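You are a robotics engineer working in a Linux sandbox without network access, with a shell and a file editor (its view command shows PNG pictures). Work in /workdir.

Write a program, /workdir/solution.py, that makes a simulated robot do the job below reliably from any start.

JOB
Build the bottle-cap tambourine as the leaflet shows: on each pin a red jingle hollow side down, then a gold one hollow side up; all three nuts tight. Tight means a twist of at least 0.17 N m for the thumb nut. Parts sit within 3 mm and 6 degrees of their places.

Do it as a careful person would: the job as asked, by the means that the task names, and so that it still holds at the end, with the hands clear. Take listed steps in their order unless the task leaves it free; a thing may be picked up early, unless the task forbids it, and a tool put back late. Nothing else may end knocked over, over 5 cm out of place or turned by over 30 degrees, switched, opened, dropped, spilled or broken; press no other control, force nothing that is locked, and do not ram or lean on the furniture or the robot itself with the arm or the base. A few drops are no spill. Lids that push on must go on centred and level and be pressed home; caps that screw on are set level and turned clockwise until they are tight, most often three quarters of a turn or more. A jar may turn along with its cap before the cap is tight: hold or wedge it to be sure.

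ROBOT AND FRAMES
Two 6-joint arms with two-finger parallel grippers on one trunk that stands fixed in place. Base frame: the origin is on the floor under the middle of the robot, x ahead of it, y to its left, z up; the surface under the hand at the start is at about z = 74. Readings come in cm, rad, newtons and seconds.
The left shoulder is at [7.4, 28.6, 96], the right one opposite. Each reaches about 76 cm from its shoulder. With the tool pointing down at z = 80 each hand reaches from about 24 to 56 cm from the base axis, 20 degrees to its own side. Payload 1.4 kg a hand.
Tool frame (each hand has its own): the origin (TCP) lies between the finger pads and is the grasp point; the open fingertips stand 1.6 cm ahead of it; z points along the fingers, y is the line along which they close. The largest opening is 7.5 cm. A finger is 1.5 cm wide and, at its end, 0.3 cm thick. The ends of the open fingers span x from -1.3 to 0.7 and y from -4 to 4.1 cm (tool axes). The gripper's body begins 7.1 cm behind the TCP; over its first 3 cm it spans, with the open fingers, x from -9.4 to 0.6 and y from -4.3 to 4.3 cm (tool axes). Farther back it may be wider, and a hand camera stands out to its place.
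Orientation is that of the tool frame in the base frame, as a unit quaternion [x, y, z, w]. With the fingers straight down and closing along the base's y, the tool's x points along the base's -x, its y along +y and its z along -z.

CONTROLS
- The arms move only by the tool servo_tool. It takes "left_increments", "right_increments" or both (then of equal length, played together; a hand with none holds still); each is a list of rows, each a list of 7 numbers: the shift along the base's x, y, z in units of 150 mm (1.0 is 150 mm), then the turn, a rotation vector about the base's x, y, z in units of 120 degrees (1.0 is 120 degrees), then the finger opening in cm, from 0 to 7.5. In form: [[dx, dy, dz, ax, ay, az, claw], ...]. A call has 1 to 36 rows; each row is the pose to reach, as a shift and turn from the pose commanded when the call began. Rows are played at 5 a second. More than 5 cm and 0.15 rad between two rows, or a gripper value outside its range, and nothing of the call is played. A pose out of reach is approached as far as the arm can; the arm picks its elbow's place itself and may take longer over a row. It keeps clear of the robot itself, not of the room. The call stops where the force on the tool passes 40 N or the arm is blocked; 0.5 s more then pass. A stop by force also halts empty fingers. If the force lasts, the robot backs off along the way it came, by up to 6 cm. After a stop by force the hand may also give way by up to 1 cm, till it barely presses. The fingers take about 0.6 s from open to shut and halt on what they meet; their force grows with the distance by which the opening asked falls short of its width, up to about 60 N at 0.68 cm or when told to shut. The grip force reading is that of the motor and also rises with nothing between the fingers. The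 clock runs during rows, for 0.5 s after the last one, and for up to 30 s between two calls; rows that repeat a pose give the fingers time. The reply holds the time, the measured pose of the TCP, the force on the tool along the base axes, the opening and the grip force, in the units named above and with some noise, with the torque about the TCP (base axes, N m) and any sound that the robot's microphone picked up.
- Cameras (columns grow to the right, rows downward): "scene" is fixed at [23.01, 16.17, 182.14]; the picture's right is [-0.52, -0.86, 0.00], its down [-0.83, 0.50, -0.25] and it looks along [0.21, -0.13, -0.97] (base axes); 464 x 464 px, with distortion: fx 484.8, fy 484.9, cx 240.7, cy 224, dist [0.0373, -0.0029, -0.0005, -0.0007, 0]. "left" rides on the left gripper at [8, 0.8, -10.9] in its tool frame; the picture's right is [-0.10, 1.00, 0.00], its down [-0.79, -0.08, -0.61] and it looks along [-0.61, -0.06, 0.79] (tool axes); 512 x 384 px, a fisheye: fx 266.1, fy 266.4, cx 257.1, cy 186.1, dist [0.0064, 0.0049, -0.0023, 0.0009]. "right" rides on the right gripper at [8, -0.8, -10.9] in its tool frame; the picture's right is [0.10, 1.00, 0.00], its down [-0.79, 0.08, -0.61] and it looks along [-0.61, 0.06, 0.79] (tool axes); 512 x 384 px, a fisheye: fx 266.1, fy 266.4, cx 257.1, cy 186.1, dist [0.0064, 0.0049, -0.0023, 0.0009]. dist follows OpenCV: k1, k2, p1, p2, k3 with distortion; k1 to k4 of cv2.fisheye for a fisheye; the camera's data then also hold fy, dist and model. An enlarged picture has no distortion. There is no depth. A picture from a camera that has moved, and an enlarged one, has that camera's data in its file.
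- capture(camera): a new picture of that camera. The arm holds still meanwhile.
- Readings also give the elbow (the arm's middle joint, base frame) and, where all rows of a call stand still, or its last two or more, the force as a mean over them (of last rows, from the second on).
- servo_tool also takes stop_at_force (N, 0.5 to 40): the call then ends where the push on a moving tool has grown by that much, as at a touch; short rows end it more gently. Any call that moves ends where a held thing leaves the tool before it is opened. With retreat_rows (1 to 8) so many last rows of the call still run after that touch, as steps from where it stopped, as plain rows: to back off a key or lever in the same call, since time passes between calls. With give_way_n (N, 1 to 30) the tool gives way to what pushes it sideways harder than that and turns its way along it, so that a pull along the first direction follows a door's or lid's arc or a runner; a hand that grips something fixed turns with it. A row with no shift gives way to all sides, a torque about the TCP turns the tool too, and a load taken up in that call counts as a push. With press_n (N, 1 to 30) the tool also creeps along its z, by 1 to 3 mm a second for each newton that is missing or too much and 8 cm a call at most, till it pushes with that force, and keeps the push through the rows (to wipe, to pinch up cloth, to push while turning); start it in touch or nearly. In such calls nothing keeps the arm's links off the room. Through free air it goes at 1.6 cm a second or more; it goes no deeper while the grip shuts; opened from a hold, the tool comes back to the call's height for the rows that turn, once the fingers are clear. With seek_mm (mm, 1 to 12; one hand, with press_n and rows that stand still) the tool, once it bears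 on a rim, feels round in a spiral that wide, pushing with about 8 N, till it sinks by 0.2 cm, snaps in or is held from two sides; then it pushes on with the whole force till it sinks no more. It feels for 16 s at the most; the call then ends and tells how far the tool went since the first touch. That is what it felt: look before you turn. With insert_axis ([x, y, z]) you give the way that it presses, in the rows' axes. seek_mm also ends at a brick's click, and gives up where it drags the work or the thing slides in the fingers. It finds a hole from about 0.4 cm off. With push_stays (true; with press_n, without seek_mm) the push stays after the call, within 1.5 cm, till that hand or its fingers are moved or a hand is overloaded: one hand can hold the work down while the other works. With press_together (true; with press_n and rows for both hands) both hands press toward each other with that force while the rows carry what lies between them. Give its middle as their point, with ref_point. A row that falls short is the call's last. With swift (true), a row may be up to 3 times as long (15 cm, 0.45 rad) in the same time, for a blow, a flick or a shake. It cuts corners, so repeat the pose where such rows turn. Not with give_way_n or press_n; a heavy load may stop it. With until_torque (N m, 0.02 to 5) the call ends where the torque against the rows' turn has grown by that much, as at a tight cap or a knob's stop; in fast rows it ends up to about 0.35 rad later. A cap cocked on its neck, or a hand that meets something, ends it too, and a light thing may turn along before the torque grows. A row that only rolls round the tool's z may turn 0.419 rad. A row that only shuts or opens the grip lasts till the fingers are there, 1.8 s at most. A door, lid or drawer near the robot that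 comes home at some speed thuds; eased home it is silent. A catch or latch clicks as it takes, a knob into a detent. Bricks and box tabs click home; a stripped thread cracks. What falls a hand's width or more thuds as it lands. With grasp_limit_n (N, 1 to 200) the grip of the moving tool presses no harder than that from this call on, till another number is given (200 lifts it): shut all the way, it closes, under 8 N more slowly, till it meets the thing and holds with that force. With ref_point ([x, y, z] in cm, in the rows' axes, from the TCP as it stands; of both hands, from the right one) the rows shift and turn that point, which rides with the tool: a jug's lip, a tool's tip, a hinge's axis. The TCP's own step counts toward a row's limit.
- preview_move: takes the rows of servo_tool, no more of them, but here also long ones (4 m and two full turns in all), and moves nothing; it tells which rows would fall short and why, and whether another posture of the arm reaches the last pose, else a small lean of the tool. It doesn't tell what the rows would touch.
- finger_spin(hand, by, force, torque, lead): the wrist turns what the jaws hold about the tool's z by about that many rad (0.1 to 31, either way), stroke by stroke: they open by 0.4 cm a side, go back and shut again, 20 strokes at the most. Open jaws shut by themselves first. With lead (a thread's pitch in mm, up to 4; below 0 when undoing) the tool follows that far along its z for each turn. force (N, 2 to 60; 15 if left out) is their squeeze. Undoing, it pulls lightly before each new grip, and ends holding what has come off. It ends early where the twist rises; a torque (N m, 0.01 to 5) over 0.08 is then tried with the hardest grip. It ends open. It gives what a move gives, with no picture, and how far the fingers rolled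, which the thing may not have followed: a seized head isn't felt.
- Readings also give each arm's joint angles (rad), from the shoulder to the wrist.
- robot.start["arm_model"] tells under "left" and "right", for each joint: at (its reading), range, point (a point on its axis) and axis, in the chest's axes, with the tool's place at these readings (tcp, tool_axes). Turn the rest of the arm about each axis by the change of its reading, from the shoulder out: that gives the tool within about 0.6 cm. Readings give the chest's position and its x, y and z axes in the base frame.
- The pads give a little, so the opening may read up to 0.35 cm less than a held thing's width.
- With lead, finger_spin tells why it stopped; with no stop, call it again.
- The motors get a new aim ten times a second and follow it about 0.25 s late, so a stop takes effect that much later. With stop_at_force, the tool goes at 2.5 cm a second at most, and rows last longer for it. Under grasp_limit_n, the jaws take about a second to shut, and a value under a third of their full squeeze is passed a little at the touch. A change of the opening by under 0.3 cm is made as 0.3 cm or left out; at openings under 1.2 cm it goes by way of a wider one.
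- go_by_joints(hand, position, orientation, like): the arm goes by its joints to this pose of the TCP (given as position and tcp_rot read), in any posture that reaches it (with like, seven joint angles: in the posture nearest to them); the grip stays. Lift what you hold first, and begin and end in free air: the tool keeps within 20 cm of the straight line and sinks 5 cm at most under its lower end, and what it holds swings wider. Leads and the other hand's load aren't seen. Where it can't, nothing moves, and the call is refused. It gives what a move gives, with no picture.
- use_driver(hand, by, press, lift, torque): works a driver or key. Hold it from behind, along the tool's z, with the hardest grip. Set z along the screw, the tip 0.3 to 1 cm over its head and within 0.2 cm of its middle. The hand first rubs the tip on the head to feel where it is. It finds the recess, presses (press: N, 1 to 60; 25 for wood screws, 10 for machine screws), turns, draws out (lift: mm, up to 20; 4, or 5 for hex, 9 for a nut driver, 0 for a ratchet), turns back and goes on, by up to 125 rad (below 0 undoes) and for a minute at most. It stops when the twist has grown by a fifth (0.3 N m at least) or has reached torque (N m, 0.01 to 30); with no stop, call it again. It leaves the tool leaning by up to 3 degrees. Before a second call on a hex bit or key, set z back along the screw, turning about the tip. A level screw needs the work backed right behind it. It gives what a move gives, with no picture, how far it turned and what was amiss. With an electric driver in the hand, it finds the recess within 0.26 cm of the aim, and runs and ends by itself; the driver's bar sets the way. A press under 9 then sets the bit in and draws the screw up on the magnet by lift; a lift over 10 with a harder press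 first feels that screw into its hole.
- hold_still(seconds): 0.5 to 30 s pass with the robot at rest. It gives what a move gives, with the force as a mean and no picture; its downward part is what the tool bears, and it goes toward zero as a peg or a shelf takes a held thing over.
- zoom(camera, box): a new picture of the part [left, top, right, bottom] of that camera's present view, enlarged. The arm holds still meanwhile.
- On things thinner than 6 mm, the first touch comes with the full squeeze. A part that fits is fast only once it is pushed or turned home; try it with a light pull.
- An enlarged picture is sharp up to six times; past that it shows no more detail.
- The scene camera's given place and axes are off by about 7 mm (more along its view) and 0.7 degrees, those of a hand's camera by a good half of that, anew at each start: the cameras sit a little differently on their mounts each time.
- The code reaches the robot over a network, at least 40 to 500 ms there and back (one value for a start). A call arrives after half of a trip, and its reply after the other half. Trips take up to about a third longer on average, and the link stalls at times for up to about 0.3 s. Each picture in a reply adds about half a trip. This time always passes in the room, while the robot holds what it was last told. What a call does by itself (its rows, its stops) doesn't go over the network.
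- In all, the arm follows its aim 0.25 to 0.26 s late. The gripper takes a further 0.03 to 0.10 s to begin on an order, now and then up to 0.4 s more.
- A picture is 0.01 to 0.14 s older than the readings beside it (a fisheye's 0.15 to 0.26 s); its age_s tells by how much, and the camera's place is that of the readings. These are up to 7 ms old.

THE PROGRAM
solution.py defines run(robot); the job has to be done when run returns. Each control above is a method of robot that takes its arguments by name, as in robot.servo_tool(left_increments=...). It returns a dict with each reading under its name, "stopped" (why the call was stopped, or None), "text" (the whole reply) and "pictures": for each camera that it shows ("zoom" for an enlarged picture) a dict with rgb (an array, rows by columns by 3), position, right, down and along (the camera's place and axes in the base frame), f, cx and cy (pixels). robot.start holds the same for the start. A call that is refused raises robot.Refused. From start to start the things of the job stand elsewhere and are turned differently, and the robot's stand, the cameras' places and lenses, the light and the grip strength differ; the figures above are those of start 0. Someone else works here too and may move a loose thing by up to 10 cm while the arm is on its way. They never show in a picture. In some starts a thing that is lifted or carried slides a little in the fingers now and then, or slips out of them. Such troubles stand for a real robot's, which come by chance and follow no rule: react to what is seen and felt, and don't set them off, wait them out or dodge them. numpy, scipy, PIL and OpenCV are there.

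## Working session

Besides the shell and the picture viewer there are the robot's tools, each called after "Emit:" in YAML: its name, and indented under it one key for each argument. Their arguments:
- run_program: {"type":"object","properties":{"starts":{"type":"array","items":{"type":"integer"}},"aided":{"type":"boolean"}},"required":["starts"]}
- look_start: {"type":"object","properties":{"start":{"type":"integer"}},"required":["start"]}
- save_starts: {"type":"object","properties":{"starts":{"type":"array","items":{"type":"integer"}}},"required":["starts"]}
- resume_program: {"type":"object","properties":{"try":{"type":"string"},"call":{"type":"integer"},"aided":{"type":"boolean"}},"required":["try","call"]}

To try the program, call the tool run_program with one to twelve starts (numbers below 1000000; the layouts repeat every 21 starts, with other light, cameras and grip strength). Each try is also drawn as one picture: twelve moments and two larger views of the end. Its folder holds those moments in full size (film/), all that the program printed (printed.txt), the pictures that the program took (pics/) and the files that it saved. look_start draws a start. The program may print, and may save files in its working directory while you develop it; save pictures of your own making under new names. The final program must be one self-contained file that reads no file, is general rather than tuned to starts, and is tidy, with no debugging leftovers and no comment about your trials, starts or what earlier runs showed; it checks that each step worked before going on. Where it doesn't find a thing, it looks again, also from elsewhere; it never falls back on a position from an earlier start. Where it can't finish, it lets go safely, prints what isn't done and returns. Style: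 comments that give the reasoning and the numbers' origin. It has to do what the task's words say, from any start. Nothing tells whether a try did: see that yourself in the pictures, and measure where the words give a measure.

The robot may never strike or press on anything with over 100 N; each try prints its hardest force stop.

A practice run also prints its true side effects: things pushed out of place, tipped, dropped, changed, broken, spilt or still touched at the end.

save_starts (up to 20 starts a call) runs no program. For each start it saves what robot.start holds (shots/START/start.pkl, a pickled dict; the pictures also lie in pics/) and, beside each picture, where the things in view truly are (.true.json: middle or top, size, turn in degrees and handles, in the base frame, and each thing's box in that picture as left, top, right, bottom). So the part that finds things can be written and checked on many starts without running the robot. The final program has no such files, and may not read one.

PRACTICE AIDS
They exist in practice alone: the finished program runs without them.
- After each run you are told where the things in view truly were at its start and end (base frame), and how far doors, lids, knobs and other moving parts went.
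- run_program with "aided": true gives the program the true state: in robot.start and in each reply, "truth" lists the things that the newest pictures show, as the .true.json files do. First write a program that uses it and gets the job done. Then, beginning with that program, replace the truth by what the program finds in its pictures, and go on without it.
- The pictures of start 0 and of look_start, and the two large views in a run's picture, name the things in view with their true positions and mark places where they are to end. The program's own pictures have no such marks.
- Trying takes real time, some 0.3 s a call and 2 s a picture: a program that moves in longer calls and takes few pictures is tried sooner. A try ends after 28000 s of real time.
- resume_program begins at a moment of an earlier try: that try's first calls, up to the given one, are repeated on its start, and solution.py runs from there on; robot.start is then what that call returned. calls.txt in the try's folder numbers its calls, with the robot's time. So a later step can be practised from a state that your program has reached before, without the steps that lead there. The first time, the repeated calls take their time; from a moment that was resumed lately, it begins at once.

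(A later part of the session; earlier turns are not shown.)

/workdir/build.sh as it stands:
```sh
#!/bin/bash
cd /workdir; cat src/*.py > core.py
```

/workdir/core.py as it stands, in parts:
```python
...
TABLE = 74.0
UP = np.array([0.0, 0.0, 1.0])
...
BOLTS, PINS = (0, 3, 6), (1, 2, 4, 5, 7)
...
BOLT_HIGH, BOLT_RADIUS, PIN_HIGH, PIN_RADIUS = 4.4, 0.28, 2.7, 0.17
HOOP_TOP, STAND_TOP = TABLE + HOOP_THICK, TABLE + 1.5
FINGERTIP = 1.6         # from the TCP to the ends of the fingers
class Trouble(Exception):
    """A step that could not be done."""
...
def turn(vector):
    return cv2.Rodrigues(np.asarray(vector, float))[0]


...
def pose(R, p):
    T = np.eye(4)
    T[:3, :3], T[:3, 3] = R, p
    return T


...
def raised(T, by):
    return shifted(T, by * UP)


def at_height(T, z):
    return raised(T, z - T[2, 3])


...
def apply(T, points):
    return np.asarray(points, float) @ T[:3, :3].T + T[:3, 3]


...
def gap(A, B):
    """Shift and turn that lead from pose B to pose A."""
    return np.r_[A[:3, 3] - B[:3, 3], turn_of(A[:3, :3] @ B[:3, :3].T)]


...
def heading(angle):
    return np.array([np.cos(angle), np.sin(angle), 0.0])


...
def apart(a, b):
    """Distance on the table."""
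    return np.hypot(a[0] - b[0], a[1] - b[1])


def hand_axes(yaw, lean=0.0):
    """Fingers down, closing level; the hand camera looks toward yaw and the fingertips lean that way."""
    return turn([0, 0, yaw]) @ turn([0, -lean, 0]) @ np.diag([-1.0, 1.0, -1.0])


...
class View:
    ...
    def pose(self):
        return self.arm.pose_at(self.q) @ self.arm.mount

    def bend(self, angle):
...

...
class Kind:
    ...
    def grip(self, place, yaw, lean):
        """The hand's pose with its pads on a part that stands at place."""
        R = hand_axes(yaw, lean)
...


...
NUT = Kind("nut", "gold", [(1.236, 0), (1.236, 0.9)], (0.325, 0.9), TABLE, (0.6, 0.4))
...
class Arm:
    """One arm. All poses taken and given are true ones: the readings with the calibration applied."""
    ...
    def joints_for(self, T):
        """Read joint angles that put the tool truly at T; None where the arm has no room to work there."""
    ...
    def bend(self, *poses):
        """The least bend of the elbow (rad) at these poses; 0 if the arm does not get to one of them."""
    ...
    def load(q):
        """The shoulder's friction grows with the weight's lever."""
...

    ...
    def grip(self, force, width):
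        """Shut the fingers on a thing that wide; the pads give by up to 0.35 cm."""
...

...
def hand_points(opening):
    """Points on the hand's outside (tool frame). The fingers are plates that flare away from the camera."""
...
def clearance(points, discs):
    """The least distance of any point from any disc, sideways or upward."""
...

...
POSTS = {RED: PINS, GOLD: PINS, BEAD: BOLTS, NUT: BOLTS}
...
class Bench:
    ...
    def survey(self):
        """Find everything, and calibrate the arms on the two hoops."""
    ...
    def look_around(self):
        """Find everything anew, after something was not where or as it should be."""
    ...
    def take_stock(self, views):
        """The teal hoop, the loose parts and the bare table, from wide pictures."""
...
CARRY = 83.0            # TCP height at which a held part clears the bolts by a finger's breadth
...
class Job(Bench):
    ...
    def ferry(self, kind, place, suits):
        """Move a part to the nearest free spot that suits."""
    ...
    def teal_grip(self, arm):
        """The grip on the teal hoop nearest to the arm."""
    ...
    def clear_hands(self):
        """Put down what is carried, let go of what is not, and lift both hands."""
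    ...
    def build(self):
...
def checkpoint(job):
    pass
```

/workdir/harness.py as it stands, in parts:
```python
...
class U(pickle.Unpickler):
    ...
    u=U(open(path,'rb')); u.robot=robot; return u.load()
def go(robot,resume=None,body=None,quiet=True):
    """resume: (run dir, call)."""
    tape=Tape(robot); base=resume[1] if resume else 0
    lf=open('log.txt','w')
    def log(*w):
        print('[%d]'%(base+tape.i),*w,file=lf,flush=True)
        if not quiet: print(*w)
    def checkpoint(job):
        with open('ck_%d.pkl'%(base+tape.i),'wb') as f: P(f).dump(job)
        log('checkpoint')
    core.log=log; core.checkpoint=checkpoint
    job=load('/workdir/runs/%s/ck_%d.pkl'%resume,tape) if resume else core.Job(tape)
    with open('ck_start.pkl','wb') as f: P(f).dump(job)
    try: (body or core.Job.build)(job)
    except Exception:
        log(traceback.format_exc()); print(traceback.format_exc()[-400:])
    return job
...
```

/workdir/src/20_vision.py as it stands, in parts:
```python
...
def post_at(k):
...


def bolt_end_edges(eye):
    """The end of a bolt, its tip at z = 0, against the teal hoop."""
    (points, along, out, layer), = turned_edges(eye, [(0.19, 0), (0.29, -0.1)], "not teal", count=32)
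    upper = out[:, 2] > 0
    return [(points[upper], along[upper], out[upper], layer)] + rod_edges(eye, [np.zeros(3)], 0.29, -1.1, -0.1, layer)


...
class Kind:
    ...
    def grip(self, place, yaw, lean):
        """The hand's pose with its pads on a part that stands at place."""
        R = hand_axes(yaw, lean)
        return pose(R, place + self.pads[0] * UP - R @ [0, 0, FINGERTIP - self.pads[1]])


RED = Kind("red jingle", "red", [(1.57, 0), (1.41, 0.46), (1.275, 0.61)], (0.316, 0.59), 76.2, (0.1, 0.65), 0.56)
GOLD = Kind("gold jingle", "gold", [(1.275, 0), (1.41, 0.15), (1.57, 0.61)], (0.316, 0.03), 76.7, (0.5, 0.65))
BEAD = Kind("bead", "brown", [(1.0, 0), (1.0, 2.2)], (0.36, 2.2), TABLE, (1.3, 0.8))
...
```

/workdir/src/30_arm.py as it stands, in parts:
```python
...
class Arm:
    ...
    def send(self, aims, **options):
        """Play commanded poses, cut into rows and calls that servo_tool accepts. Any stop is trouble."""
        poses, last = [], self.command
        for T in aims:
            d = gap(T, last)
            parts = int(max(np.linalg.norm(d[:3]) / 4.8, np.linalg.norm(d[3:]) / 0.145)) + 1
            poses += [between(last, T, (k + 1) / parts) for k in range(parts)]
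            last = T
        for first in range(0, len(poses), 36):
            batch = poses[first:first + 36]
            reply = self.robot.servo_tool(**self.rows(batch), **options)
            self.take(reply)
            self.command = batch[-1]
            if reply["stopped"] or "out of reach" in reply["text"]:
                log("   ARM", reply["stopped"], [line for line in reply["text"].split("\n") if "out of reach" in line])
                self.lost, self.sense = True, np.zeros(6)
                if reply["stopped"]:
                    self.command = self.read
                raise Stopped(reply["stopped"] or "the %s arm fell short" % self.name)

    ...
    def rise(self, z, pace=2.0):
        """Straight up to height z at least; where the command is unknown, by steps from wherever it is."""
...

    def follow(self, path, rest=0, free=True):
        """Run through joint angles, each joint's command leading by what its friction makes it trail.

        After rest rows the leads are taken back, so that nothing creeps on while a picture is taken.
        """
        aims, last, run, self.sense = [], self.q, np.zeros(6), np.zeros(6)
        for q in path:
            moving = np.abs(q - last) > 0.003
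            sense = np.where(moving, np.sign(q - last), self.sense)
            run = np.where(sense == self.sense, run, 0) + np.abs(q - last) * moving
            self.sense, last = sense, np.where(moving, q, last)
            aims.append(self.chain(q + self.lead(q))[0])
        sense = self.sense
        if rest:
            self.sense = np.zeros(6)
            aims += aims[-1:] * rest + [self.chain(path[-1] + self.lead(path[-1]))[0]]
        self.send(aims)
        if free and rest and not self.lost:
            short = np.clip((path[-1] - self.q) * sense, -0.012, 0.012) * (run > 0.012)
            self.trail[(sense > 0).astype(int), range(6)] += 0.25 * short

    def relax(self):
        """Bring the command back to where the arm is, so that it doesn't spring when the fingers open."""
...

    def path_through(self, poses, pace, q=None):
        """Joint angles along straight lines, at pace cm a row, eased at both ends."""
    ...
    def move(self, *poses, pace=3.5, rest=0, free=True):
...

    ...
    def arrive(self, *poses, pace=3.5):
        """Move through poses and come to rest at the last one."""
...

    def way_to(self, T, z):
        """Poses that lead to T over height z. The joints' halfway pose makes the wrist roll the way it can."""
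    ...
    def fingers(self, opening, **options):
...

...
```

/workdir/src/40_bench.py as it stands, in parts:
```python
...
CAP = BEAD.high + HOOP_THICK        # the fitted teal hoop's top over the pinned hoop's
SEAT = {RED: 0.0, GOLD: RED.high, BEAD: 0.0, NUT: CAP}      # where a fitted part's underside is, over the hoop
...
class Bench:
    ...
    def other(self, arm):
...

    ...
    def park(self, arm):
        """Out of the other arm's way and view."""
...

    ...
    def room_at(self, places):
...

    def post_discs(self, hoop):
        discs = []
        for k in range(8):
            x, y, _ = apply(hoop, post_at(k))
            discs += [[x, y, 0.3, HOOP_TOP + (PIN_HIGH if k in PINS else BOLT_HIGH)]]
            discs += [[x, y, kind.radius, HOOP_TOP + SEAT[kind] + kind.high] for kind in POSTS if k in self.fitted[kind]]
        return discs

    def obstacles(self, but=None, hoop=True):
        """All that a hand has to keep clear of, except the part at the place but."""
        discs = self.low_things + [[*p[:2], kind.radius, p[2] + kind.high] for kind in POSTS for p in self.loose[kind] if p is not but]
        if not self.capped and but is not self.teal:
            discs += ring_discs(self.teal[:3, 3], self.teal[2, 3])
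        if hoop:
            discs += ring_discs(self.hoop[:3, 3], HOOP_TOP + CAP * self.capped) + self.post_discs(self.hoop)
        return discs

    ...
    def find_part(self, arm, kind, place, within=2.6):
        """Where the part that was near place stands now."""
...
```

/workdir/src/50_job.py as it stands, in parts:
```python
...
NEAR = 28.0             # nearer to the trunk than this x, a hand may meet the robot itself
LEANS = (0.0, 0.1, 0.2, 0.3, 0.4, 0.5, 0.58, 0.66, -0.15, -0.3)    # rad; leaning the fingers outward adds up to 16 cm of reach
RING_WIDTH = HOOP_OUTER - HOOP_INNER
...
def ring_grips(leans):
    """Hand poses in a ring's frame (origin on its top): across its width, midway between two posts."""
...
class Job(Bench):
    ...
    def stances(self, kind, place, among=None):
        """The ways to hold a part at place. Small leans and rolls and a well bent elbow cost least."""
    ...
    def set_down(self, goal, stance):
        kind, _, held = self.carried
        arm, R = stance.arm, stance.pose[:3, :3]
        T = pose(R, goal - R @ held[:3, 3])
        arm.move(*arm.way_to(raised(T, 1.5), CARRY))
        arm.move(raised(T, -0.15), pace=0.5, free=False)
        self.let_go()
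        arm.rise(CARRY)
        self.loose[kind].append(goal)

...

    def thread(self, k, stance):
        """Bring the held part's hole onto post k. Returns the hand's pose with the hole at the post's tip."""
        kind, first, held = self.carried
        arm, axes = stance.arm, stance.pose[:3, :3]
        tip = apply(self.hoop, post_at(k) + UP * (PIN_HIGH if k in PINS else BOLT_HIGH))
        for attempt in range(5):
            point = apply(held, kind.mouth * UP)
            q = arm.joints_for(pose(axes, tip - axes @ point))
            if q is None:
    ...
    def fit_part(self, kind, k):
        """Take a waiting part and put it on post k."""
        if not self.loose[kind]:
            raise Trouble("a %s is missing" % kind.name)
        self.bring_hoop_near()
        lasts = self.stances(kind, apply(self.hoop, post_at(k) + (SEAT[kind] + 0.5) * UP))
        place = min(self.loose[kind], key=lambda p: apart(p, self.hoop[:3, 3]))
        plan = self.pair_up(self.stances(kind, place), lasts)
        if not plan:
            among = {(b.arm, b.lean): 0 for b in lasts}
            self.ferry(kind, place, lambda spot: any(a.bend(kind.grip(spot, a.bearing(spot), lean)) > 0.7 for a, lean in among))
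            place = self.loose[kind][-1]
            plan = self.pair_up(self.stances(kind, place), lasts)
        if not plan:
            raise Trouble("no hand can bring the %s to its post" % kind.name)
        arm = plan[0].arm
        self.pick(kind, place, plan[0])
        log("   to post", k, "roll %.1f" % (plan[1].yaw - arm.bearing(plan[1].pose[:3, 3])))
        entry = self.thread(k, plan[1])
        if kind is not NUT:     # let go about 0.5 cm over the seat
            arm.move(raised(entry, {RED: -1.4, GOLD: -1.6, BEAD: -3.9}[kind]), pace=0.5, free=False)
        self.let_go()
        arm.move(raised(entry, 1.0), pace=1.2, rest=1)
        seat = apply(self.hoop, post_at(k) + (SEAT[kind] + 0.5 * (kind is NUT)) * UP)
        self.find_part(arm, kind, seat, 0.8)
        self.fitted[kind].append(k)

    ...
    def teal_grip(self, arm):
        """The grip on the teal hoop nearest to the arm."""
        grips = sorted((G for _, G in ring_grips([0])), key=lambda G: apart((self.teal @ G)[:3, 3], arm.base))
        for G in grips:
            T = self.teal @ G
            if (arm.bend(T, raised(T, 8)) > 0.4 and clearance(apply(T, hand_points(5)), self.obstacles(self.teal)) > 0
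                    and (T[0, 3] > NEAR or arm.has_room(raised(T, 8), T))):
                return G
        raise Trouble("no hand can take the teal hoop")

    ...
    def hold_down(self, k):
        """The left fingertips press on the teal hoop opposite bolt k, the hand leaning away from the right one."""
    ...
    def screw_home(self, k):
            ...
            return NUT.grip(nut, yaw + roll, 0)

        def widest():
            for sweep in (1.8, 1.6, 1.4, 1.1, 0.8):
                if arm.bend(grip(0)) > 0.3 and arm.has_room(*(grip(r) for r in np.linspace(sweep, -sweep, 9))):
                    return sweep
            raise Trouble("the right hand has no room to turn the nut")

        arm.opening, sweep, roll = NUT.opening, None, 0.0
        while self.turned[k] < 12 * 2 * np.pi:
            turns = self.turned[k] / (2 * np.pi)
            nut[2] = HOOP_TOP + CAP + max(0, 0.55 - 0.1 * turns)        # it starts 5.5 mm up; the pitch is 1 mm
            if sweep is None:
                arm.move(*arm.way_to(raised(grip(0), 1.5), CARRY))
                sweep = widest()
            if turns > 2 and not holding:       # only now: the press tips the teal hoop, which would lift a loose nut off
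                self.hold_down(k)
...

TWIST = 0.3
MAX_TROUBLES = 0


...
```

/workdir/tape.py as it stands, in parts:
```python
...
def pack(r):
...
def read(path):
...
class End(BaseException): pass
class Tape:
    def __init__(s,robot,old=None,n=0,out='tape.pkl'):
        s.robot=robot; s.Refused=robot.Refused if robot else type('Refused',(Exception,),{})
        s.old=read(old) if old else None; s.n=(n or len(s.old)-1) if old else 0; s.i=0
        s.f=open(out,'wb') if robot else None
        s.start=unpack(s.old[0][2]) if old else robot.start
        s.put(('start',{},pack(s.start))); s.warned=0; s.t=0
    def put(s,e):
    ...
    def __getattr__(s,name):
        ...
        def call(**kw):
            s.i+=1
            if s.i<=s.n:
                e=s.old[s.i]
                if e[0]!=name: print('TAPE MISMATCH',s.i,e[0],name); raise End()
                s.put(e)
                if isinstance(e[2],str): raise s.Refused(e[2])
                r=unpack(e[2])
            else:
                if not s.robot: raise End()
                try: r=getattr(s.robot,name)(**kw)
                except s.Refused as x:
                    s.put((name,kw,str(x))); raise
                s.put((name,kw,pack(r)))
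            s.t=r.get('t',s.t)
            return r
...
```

```bash
cd /workdir && for d in runs/024_* runs/025_*; do echo $d; grep -E "^\[3[0-9]\] (hoop|teal|bead|nut|red jingle) \[" $d/log.txt | cut -d' ' -f2- | tr '\n' ' ' | tr -s ' '; echo; done; ls shots | tr '\n' ' '
```

```text
runs/024_start1
red jingle [[52.0, -51.2], [49.9, -46.3], [44.0, -32.0], [45.9, -36.7], [47.9, -41.5]] bead [[30.4, 1.1], [28.0, 20.7], [26.0, 12.3], [53.3, -53.8]] nut [[25.1, -14.4], [25.0, -20.5], [31.7, -33.9]] hoop [48.48 -8.52 74.9 ] 164.0 teal [47.1 19.42 76.4 ] 
runs/024_start10
red jingle [[43.3, -30.6], [36.3, -11.0], [38.1, -15.9], [39.9, -20.8], [41.7, -25.6]] bead [[28.0, 27.5], [28.2, 34.8], [26.6, 56.2]] nut [[56.0, -9.0], [29.6, 11.3], [27.0, -5.5]] hoop [46.67 13.68 74.9 ] 194.0 teal [45.51 42.16 76.4 ] 
runs/024_start14
red jingle [[46.6, -14.4], [46.8, -19.5], [46.9, -24.7], [47.1, -29.9], [47.4, -35.0]] bead [[47.4, 24.4], [40.7, 18.0], [40.6, 44.8]] nut [[50.6, -43.4], [61.9, -41.5], [70.4, -19.6]] hoop [59.81 5.39 74.9 ] 35.0 teal [63.17 33.66 76.4 ] 
runs/024_start15
red jingle [[45.6, -29.1], [45.7, -34.2], [45.8, -39.4], [45.9, -44.5], [46.0, -49.7]] bead [[36.9, -4.1], [31.8, 28.4], [31.3, 15.4]] nut [[29.1, -12.7], [39.6, -17.5], [35.7, -26.7]] hoop [56.26 -4.75 74.9 ] 5.999999999999972 teal [53.53 22.99 76.4 ] 
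runs/024_start16
red jingle [[46.8, -30.2], [46.0, -45.8], [45.7, -51.0], [46.5, -35.4], [46.3, -40.6]] bead [[56.3, 6.5], [48.7, 13.5], [37.9, 31.8]] nut [[69.8, -36.9], [39.4, -36.1], [73.2, -51.3]] hoop [52.73 -9.54 74.9 ] -77.99999999999999 teal [64.22 22.98 76.4 ] 
runs/024_start18
red jingle [[48.8, -26.1], [48.4, -31.2], [48.0, -36.4], [47.6, -41.6], [47.3, -46.8]] bead [[58.0, 42.8], [47.4, 27.8], [38.3, -13.4]] nut [[68.2, -13.2], [49.5, -16.4], [42.9, -18.2]] hoop [54.75 1.33 74.9 ] 93.0 teal [62.43 24.98 76.4 ] 
runs/024_start2
red jingle [[48.1, -22.0], [48.2, -16.8], [48.1, -27.2], [48.1, -32.4], [48.1, -37.5]] bead [[50.1, 41.4], [36.0, 25.4], [31.8, -4.9]] nut [[50.6, -50.9], [67.5, -36.5], [38.9, -41.2]] hoop [47.89 2.37 74.9 ] -84.00000000000003 teal [51.56 26.96 76.4 ] 
runs/024_start3
red jingle [[40.3, -10.1], [40.5, -15.2], [40.8, -20.4], [41.0, -25.5], [41.2, -30.8]] bead [[40.9, 14.6], [35.6, 11.3], [29.3, 46.0]] nut [[34.4, -2.4], [48.4, -37.7], [28.1, -18.3]] hoop [55.01 7.03 74.9 ] 97.0 teal [45.37 33.33 76.4 ] 
runs/024_start4
red jingle [[46.0, -13.9], [46.5, -19.5], [47.0, -24.5], [47.5, -29.7], [48.1, -35.0]] bead [[32.8, -0.4], [33.4, 21.9], [28.2, 33.3]] nut [[62.1, -9.9], [29.9, -27.7], [46.5, -46.3]] hoop [48.27 11.26 74.9 ] 7.000000000000007 teal [51.81 37. 76.4 ] 
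runs/024_start6
red jingle [[39.3, -21.4], [39.4, -26.6], [39.5, -31.8], [39.6, -37.0], [39.7, -42.1]] bead [[37.7, -0.9], [28.6, 11.9], [27.8, 45.8]] nut [[30.9, -9.5], [31.0, -44.2], [32.0, -15.5]] hoop [53.3 -0.2 74.9] 90.0 teal [45.72 25.29 76.4 ] 
runs/025_start1
hoop [48.55 -8.6 74.9 ] 164 teal [47.18 19.38 76.4 ] 76.26664566491931 red jingle [[52.0, -51.3], [49.9, -46.3], [44.0, -32.1], [46.0, -36.8], [48.0, -41.6]] bead [[30.5, 1.1], [28.0, 20.5], [26.0, 12.2]] nut [[25.1, -14.5], [25.1, -20.5], [31.8, -34.0]] 
runs/025_start7
hoop [41.92 -4.4 74.9 ] 0 teal [35.81 25.72 76.4 ] 76.34176325826382 red jingle [[34.7, -37.6], [35.8, -32.5], [33.6, -42.6], [36.9, -27.5], [32.5, -47.7]] bead [[19.8, 8.2], [24.1, 11.2], [26.0, 3.0]] nut [[59.3, -34.4], [22.3, -11.4], [26.6, -15.5]] 
0 1 10 11 12 13 14 15 16 17 18 19 2 3 4 5 6 7 8 9 
```

```bash
cd /workdir && cat > tmp/reach.py <<'EOF'
from dev import *
import core
job=harness.load('runs/025_start7/ck_50.pkl',None); arm=job.right
print(np.degrees(arm.limits))
for lean in (0.58,0.66,0.75,0.85,0.92,1.0):
    best=0
    for r in np.arange(55,78,0.25):
        p=np.r_[(arm.base+r*heading(-0.3))[:2],TABLE]
        T=NUT.grip(p,-0.3,lean)
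        if arm.bend(T,raised(T,4))>0.35: best=r; b2=arm.bend(T,at_height(T,CARRY)); q=arm.joints_for(T)
    near=min(r for r in np.arange(25,70.) if arm.bend(NUT.grip(np.r_[(arm.base+r*heading(-0.3))[:2],TABLE],-0.3,lean))>0.35)
    P=apply(T,hand_points(3.9)); cam=apply(T,[[8,0,-10.7],[9.6,0,-12.4]])
    print(lean,best,near,b2,q,cam[:,2]-TABLE)
EOF
./py tmp/reach.py; cat shots/16/pics/*scene*.true.json | head -c 300; ./py - <<'EOF'
import json,glob
for s in range(20):
    out=set()
    for f in glob.glob('shots/%d/**/*.true.json'%s,recursive=True):
        d=json.load(open(f))
        for t in (d if isinstance(d,list) else d.get('things',[])):
            n=t.get('name'); m=t.get('middle') or t.get('top')
            if n in('thumb nut',): out.add((round(m[0]),round(m[1])))
    print(s,out)
EOF
```

```text
[[-148.  -88.    2.  -88.    2. -118.]
 [ 173.  118.  175.   88.  178.  118.]]
0.58 63.25 25.0 0.0 [-0.28  1.39  0.49  0.59  1.58 -0.02] [6.17 6.71]
0.66 65.0 25.0 0.0 [-0.28  1.39  0.52  0.48  1.58 -0.02] [5.1  5.46]
0.75 67.25 26.0 0.0 [-0.28  1.45  0.45  0.4   1.58 -0.02] [3.85 4.01]
0.85 69.25 28.0 0.3032440606925899 [-0.28  1.47  0.47  0.27  1.58 -0.02] [2.44 2.36]
0.92 70.75 29.0 0.0 [-0.28  1.52  0.4   0.21  1.58 -0.02] [1.44 1.2 ]
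1.0 72.0 33.0 0.43589868352551375 [-0.28  1.53  0.44  0.08  1.58 -0.02] [ 0.3  -0.13]
{"time_s": 0.0, "things": [{"name": "pinned hoop", "centre": [52.6, -11.0, 76.6], "size": [20.0, 20.0, 5.3], "yaw": -80.0, "tilt": 0, "foot_top_z": [74.0, 79.3], "box": [177, 205, 251, 276]}, {"name": "teal hoop", "centre": [65.0, 21.1, 75.9], "size": [20.0, 20.0, 0.9], "yaw": -98.0, "tilt": 0, "fooTraceback (most recent call last):
  File "<stdin>", line 8, in <module>
TypeError: 'NoneType' object is not subscriptable
```

```bash
cd /workdir && cat > tmp/reach.py <<'EOF'
from dev import *
import core, json
for s in range(20):
    out={}
    for f in glob.glob('shots/%d/**/*.true.json'%s,recursive=True):
        for t in json.load(open(f))['things']:
            m=t['centre']; out.setdefault(t['name'],set()).add((round(m[0]),round(m[1])))
    d=lambda S,b:sorted(round(np.hypot(x-6,y-b)) for x,y in S)
    print(s,'nuts',d(out.get('thumb nut',[]),-30),'beadsL',d(out.get('spacer bead',[]),30),'teal',d(out.get('teal hoop',[]),30),'hoop',out.get('pinned hoop'),'jingle',d(out.get('gold jingle',[]),-30)[-1:],d(out.get('red jingle',[]),-30)[:1], sorted(out.get('thumb nut',[])) if s==16 else '')
job=harness.load('runs/025_start7/ck_50.pkl',None); arm=job.right
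for roll in (0,1.0,1.57,1.9,-1.57,-1.9):
  for lean in (0.6,0.75,0.9,1.0,1.1):
    best=0
    R=hand_axes(-0.3,lean)@turn([0,0,roll])
    for r in np.arange(55,80,0.25):
        p=np.r_[(arm.base+r*heading(-0.3))[:2],TABLE+0.9]
        T=pose(R,p-R@[0,0,FINGERTIP])
        if arm.bend(T,raised(T,2))>0.35: best=r; q=arm.joints_for(T); P=apply(T,hand_points(0))
    print(roll,lean,best,'low %.1f'%(P[:62,2].min()-TABLE))
EOF
./py tmp/reach.py
```

```text
0 nuts [54] beadsL [26, 28, 34] teal [49] hoop {(52, 3)} jingle [47] [40] 
1 nuts [25] beadsL [25, 28, 38] teal [43] hoop {(49, -9)} jingle [55] [38] 
2 nuts [62] beadsL [28, 42, 44] teal [44] hoop {(47, 4)} jingle [50] [43] 
3 nuts [25] beadsL [29, 36, 39] teal [40] hoop {(56, 6)} jingle [46] [36] 
4 nuts [44] beadsL [22, 28, 40] teal [46] hoop {(48, 12)} jingle [49] [42] 
5 nuts [51] beadsL [31, 31, 38] teal [48] hoop {(53, 6)} jingle [44] [31] 
6 nuts [30] beadsL [27, 28, 45] teal [39] hoop {(53, 0)} jingle [41] [33] 
7 nuts [27] beadsL [27, 27, 34] teal [31] hoop {(43, -4)} jingle [38] [32] 
8 nuts [32] beadsL [26, 41, 57] teal [44] hoop {(42, 8)} jingle [49] [42] 
9 nuts [46] beadsL [30, 34, 55] teal [52] hoop {(50, 5)} jingle [58] [41] 
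10 nuts [33] beadsL [24, 24, 34] teal [43] hoop {(48, 13)} jingle [43] [35] 
11 nuts [28] beadsL [25, 33, 35] teal [37] hoop {(53, 0)} jingle [56] [47] 
12 nuts [35] beadsL [30, 32, 39] teal [55] hoop {(54, 2)} jingle [58] [45] 
13 nuts [48] beadsL [25, 25, 44] teal [42] hoop {(49, 1)} jingle [47] [38] 
14 nuts [58] beadsL [37, 37, 41] teal [57] hoop {(60, 6)} jingle [50] [42] 
15 nuts [36] beadsL [24, 28, 45] teal [46] hoop {(56, -3)} jingle [49] [40] 
16 nuts [70] beadsL [33, 47, 57] teal [60] hoop {(53, -11)} jingle [49] [40] [(72, -53)]
17 nuts [53] beadsL [21, 26, 28] teal [44] hoop {(45, 6)} jingle [47] [39] 
18 nuts [64] beadsL [42, 53, 55] teal [57] hoop {(55, 1)} jingle [50] [43] 
19 nuts [62] beadsL [25, 32, 39] teal [46] hoop {(52, 3)} jingle [49] [42] 
0 0.6 64.0 low 6.5
0 0.75 67.5 low 4.4
0 0.9 70.75 low 2.1
0 1.0 72.5 low 0.4
0 1.1 74.0 low -1.3
1.0 0.6 65.75 low 5.9
1.0 0.75 69.0 low 4.6
1.0 0.9 71.75 low 3.2
1.0 1.0 73.25 low 2.3
1.0 1.1 74.5 low 1.1
1.57 0.6 67.75 low 5.7
1.57 0.75 70.5 low 4.3
1.57 0.9 73.0 low 2.9
1.57 1.0 74.25 low 2.0
1.57 1.1 75.25 low 1.0
1.9 0.6 68.75 low 4.1
1.9 0.75 71.75 low 2.4
1.9 0.9 73.75 low 0.7
1.9 1.0 74.75 low -0.4
1.9 1.1 75.5 low -1.5
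-1.57 0.6 67.5 low 5.7
-1.57 0.75 70.5 low 4.3
-1.57 0.9 73.0 low 2.9
-1.57 1.0 74.25 low 2.0
-1.57 1.1 75.25 low 1.0
-1.9 0.6 68.75 low 4.1
-1.9 0.75 71.5 low 2.4
-1.9 0.9 73.75 low 0.7
-1.9 1.0 74.75 low -0.4
-1.9 1.1 75.5 low -1.5
```

```bash
cd /workdir && ./py - <<'EOF'
import re
def sub(path,a,b,n=1):
    s=open(path).read(); assert s.count(a)>=1,(path,a); open(path,'w').write(s.replace(a,b) if n==0 else s.replace(a,b,n))
V,A,B,J='src/20_vision.py','src/30_arm.py','src/40_bench.py','src/50_job.py'
sub(V,'''        return pose(R, place + self.pads[0] * UP - R @ [0, 0, FINGERTIP - self.pads[1]])''',
'''        pad = [0.5 * max(0, np.sin(lean)), 0, FINGERTIP - self.pads[1]]     # leaning fingers hold with their lower corner
        return pose(R, place + self.pads[0] * UP - R @ pad)''')
sub(A,'''        poses, last = [], self.command
        for T in aims:
            d = gap(T, last)
''','''        poses, last = [], self.command
        for T in aims:
            d = gap(T, last) / (3 if options.get("swift") else 1)
''')
sub(A,"def follow(self, path, rest=0, free=True):","def follow(self, path, rest=0, free=True, **options):")
sub(A,"        self.send(aims)\n","        self.send(aims, **options)\n")
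sub(B,'''        if not self.capped and but is not self.teal:''','''        discs += [[*p[:2], 0.5, p[2] + 0.3] for p in self.pegs if but is None or apart(p, but) > 1.5]
        if not self.capped and but is not self.teal:''')
sub(J,"LEANS = (0.0, 0.1, 0.2, 0.3, 0.4, 0.5, 0.58, 0.66, -0.15, -0.3)    # rad; leaning the fingers outward adds up to 16 cm of reach",
"""LEANS = (0.0, 0.1, 0.2, 0.3, 0.4, 0.5, 0.6, 0.7, 0.8, -0.15, -0.3)      # rad; leaning the fingers outward adds up to 19 cm of reach
RELEASE = {RED: 0.94, GOLD: 1.1, BEAD: 0.5, NUT: CAP + 0.55}    # a part is let go this far over the hoop, the fingertips clear of it""")
sub(J,'''        lasts = self.stances(kind, apply(self.hoop, post_at(k) + (SEAT[kind] + 0.5) * UP))
        place = min(self.loose[kind], key=lambda p: apart(p, self.hoop[:3, 3]))
''','''        # Leaning more than 0.5 rad, the camera is too low to judge the post's place.
        lasts = [b for b in self.stances(kind, apply(self.hoop, post_at(k) + RELEASE[kind] * UP)) if b.lean <= 0.5]
        place = min(self.loose[kind], key=lambda p: apart(p, self.hoop[:3, 3]))
        if kind is NUT and not self.stances(kind, place):
            place = self.draw_near(place)
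''')
sub(J,'''        if kind is not NUT:     # let go about 0.5 cm over the seat
            arm.move(raised(entry, {RED: -1.4, GOLD: -1.6, BEAD: -3.9}[kind]), pace=0.5, free=False)
''','''        if kind in (GOLD, BEAD):
            arm.move(raised(entry, RELEASE[kind] - post_high(k)), pace=0.5, free=False)
''')
sub(J,"(PIN_HIGH if k in PINS else BOLT_HIGH)","post_high(k)",0)
sub(B,"(PIN_HIGH if k in PINS else BOLT_HIGH)","post_high(k)",0)
sub(V,'''def bolt_end_edges''','''def post_high(k):
    return PIN_HIGH if k in PINS else BOLT_HIGH


def bolt_end_edges''')
sub(J,'''    def thread(self, k, stance):''','''    def draw_near(self, place):
        """Drag a nut that is too far off to be pinched, with the shut fingertips on its top.

        With the camera turned to the side the hand can lean till it lies almost in line with the arm.
        """
        arm = min(self.arms, key=lambda arm: apart(place, arm.base))
        bearing, hand, discs = arm.bearing(place), hand_points(0), self.obstacles(place) + self.tall_things

        def touch(R, at, height):
            return pose(R, at + (NUT.high + height) * UP - R @ [-0.2, 0, FINGERTIP])

        pulls = [reach * heading(bearing + aside) for reach in (9, 6, 3) for aside in (0, 0.4, -0.4)]
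        axes = [hand_axes(bearing, lean) @ turn([0, 0, roll]) for lean in (0.7, 0.8, 0.9, 1.0) for roll in (1.57, -1.57)]
        for pull, R in ((pull, R) for pull in pulls for R in axes):
            way = [touch(R, place - share * pull, 0) for share in (0, 0.5, 1)]
            if (self.room_at(place - pull)[0] > 2 and arm.bend(*way, raised(way[0], 3)) > 0.45
                    and min(clearance(apply(T, hand), discs) for T in way) > 0.3):
                break
        else:
            raise Trouble("no hand reaches the nut at %s" % np.round(place[:2]))
        log("draw", place, pull, R[:, 2])
        self.park(self.other(arm))
        arm.opening = 0
        arm.arrive(*arm.way_to(raised(way[-1], 5), CARRY), raised(way[0], 3))
        seen = self.find_part(arm, NUT, place)
        arm.arrive(touch(R, seen, 0.8), pace=1.0)
        arm.move(touch(R, seen, -1.0), pace=0.5, free=False)
        log("   on it", gap(arm.pose, touch(R, seen, 0))[:3], arm.reply[arm.name + "_force"])
        arm.follow(arm.path_through([touch(R, seen - pull, -1.0)], 0.8, arm.joints_for(touch(R, seen, -1.0))), free=False)
        arm.move(raised(arm.pose, 3), pace=1.0, rest=1)
        self.loose[NUT] = [p for p in self.loose[NUT] if p is not place] + [self.find_part(arm, NUT, seen - pull, 4) * [1, 1, 0] + TABLE * UP]
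        return self.loose[NUT][-1]

    def thread(self, k, stance):''')
s=open(J).read()
i=s.index('        arm.opening, sweep, roll = NUT.opening, None, 0.0'); j=s.index('        arm.rise(CARRY)\n        self.left.rise(CARRY + 2)')
s=s[:i]+'''        def roll_to(end, pace, height=0.0, **options):
            rolls = np.linspace(roll, end, int(abs(end - roll) / pace) + 2)[1:]
            arm.follow([arm.joints_for(raised(grip(r), height)) for r in rolls], free=False, swift=True, **options)
            return end

        arm.opening, sweep, roll, twist = 4.4, None, 0.0, 0.0
        while self.turned[k] < 12 * 2 * np.pi:
            turns = self.turned[k] / (2 * np.pi)
            nut[2] = HOOP_TOP + CAP + max(0, 0.55 - 0.1 * turns)        # it starts 5.5 mm up; the pitch is 1 mm
            if sweep is None:
                arm.move(*arm.way_to(raised(grip(0), 1.5), CARRY))
                sweep = widest()
            if turns > 4.9 and not holding:
                self.hold_down(k)
                holding, sweep = True, widest()
            roll = roll_to(sweep, BACK, 0.4, rest=2)
            nut = self.find_part(arm, NUT, nut)
            arm.move(grip(sweep), pace=0.5)
            arm.grip(35 if holding else 12, 2 * NUT.radius)
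            while roll > 0.01 - sweep and twist < TWIST:
                step = min(roll + sweep, max(0.45, (TWIST - twist) / 0.12) if holding else np.inf)
                roll = roll_to(roll - step, FORTH if turns and twist < 0.1 else 0.13)
                self.turned[k] += step
                torque = arm.reply["right_torque"][2]
                idle += [] if holding else [torque]
                twist = max(twist, torque - np.median(idle or [0.1])) if holding else 0
                log("      turns %.2f" % (self.turned[k] / 2 / np.pi), "torque %.2f" % torque, gap(arm.pose, grip(roll))[:3], arm.width, "t", arm.reply["t"])
            arm.relax()
            arm.fingers(4.4)
            if twist >= TWIST:
                self.tight.append(k)
                log("TIGHT", k, "idle %.2f" % np.median(idle or [0.1]), "t", arm.reply["t"])
                break
'''+s[j:]
s=s.replace("TWIST = 0.3\n","TWIST = 0.3\nFORTH, BACK = 0.25, 0.35\n")
s=s.replace('''        grips = sorted((G for _, G in ring_grips([0])), key=lambda G: apart((self.teal @ G)[:3, 3], arm.base))
        for G in grips:
''','''        for _, G in sorted(ring_grips((0, 0.2, 0.4)), key=lambda grip: (grip[0], apart((self.teal @ grip[1])[:3, 3], arm.base))):
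''')
open(J,'w').write(s)
sub('harness.py',"print('[%d]'%(base+tape.i),*w,file=lf,flush=True)","print('[%d]'%(base+tape.i),*w,file=lf,flush=True)")
sub('tape.py',"s.put((name,kw,pack(r)))","s.put((name,kw,dict(pack(r),wall=time.time())))")
EOF
grep -n "swift" src/*.py; ./build.sh; ./py -c "import core"; ./py - <<'EOF'
import time; print(time.time())
EOF
```

```text
src/30_arm.py:127:            d = gap(T, last) / (3 if options.get("swift") else 1)
src/50_job.py:413:            arm.follow([arm.joints_for(raised(grip(r), height)) for r in rolls], free=False, swift=True, **options)
1798194339.90688
```

```bash
cd /workdir && df -h /workdir | tail -1; du -sh runs; sed -i '/self.views = views  # DEV/d' src/40_bench.py && ./py - <<'EOF'
def sub(path,a,b):
    s=open(path).read(); assert a in s,(path,a); open(path,'w').write(s.replace(a,b))
sub('tape.py',"s.put((name,kw,dict(pack(r),wall=time.time())))","s.put((name,kw,dict(pack(r),wall=os.fstat(s.f.fileno()).st_mtime)))\n                s.wall0=s.wall0 or os.fstat(s.f.fileno()).st_mtime\n                if s.cap and os.fstat(s.f.fileno()).st_mtime-s.wall0>s.cap*60: raise End()")
sub('tape.py',"s.warned=0;","s.warned=0; s.cap=0; s.wall0=0;")
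sub('harness.py',"def go(robot,resume=None,body=None,quiet=True):","def go(robot,resume=None,body=None,quiet=True,cap=0):")
sub('harness.py',"tape=Tape(robot); base","tape=Tape(robot); tape.cap=cap; base")
sub('harness.py',"    except Exception:\n        log(traceback.format_exc()); print(traceback.format_exc()[-400:])","    except End: log('CAP'); print('cap')\n    except Exception:\n        log(traceback.format_exc()); print(traceback.format_exc().strip().split('\\n')[-1][:200])")
EOF
./build.sh; cat > solution.py <<'EOF'
import sys; sys.path.insert(0,'/workdir')
import harness, core
def run(robot):
    h=int(round(sum(robot.start['left_position'])*100))
    core.FORTH,core.BACK=[(0.2,0.28),(0.28,0.35),(0.36,0.42)][h%3]
    core.MAX_TROUBLES=2
    print('pace',core.FORTH)
    harness.go(robot,cap=45)
EOF
cat > tmp/t1.py <<'EOF'
from dev import *
import core
core.log=lambda *w:print(*w)
Arm.has_room=lambda s,*p:True
Job.park=lambda s,a:None
job=harness.load(sorted(glob.glob('runs/024_start16/ck_3*.pkl'))[0],None); V=job.views
job.pegs=[]; job.stand=None; job.loose={k:[] for k in POSTS}; job.fitted={k:[] for k in POSTS}; job.take_stock(V)
job.loose[RED]=[];job.loose[GOLD]=[]
for p in job.loose[NUT]: print(p,[(s.lean,round(s.cost,1)) for s in job.stances(NUT,p)][:6])
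print(job.teal_grip(job.left))
t=time.time()
try: job.draw_near(job.loose[NUT][np.argmax([p[0] for p in job.loose[NUT]])])
except AttributeError as e: print(e,time.time()-t)
EOF
./py tmp/t1.py
```

```text
/dev/vda        252G  3.2G   78G   4% /
1.8G	runs
teal [64.23 22.98 76.4 ] 76.18145034328614
red jingle [[46.8, -30.2], [46.0, -45.8], [45.7, -51.0], [46.5, -35.4], [46.3, -40.6]]
gold jingle [[52.2, -35.7], [51.9, -41.0], [51.7, -46.2], [51.4, -50.5], [52.5, -30.5]]
bead [[56.3, 6.5], [48.7, 13.5], [37.9, 31.8]]
nut [[69.8, -36.9], [39.4, -36.1], [73.2, -51.3]]
[ 69.79 -36.95  74.  ] [(0.7, np.float64(0.9)), (0.8, np.float64(0.8)), (0.8, np.float64(1.0)), (0.8, np.float64(1.0))]
[ 39.41 -36.06  74.  ] [(0.0, np.float64(0.0)), (0.0, np.float64(0.2)), (0.0, np.float64(0.2)), (0.0, np.float64(0.4)), (0.0, np.float64(0.4)), (0.0, np.float64(0.6))]
[ 73.2  -51.26  74.  ] []
Traceback (most recent call last):
  File "/workdir/tmp/t1.py", line 10, in <module>
    print(job.teal_grip(job.left))
          ~~~~~~~~~~~~~^^^^^^^^^^
  File "/workdir/core.py", line 1446, in teal_grip
    if (arm.bend(T, raised(T, 8)) > 0.4 and clearance(apply(T, hand_points(5)), self.obstacles(self.teal)) > 0
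                                                                                ~~~~~~~~~~~~~~^^^^^^^^^^^
  File "/workdir/core.py", line 1065, in obstacles
    discs += [[*p[:2], 0.5, p[2] + 0.3] for p in self.pegs if but is None or apart(p, but) > 1.5]
                                                                             ^^^^^^^^^^^^^^^^^^^
ValueError: The truth value of an array with more than one element is ambiguous. Use a.any() or a.all()
```

```bash
cd /workdir && sed -i 's/ for p in self.pegs if but is None or apart(p, but) > 1.5\]/ for p in self.pegs]/' src/40_bench.py && ./build.sh && ./py tmp/t1.py
```

```text
teal [64.23 22.98 76.4 ] 76.18145034328614
red jingle [[46.8, -30.2], [46.0, -45.8], [45.7, -51.0], [46.5, -35.4], [46.3, -40.6]]
gold jingle [[52.2, -35.7], [51.9, -41.0], [51.7, -46.2], [51.4, -50.5], [52.5, -30.5]]
bead [[56.3, 6.5], [48.7, 13.5], [37.9, 31.8]]
nut [[69.8, -36.9], [39.4, -36.1], [73.2, -51.3]]
[ 69.79 -36.95  74.  ] [(0.7, np.float64(0.9)), (0.8, np.float64(0.8)), (0.8, np.float64(1.0)), (0.8, np.float64(1.0))]
[ 39.41 -36.06  74.  ] [(0.0, np.float64(0.0)), (0.0, np.float64(0.2)), (0.0, np.float64(0.2)), (0.0, np.float64(0.4)), (0.0, np.float64(0.4)), (0.0, np.float64(0.6))]
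[ 73.2  -51.26  74.  ] []
[[ 0.38  0.92  0.   -7.55]
 [ 0.92 -0.38  0.    3.45]
 [ 0.    0.   -1.    0.82]
 [ 0.    0.    0.    1.  ]]
draw [ 73.2  -51.26  74.  ] [ 6.85 -5.84  0.  ] [ 0.68 -0.22 -0.7 ]
'NoneType' object has no attribute 'servo_tool' 0.6358065605163574
```

```bash
cd /workdir && cat > solution.py <<'EOF'
import sys; sys.path.insert(0,'/workdir')
import harness, core
from core import *
def body(job):
    job.survey(); core.checkpoint(job)
    try:
        for p in list(job.loose[NUT]):
            if apart(p,job.right.base)>60:
                if not job.stances(NUT,p): p=job.draw_near(p)
                job.ferry(NUT,p,lambda spot:True); core.checkpoint(job)
    except Trouble as t:
        core.log('TROUBLE pre',t); core.checkpoint(job); job.clear_hands(); job.look_around()
    job.build()
def run(robot):
    h=int(round(sum(robot.start['left_position'])*100))
    core.FORTH,core.BACK=[(0.2,0.28),(0.28,0.35),(0.36,0.42)][h%3]
    core.MAX_TROUBLES=2
    print('pace',core.FORTH)
    harness.go(robot,cap=42,body=body)
EOF
```

```text
(no output)
```

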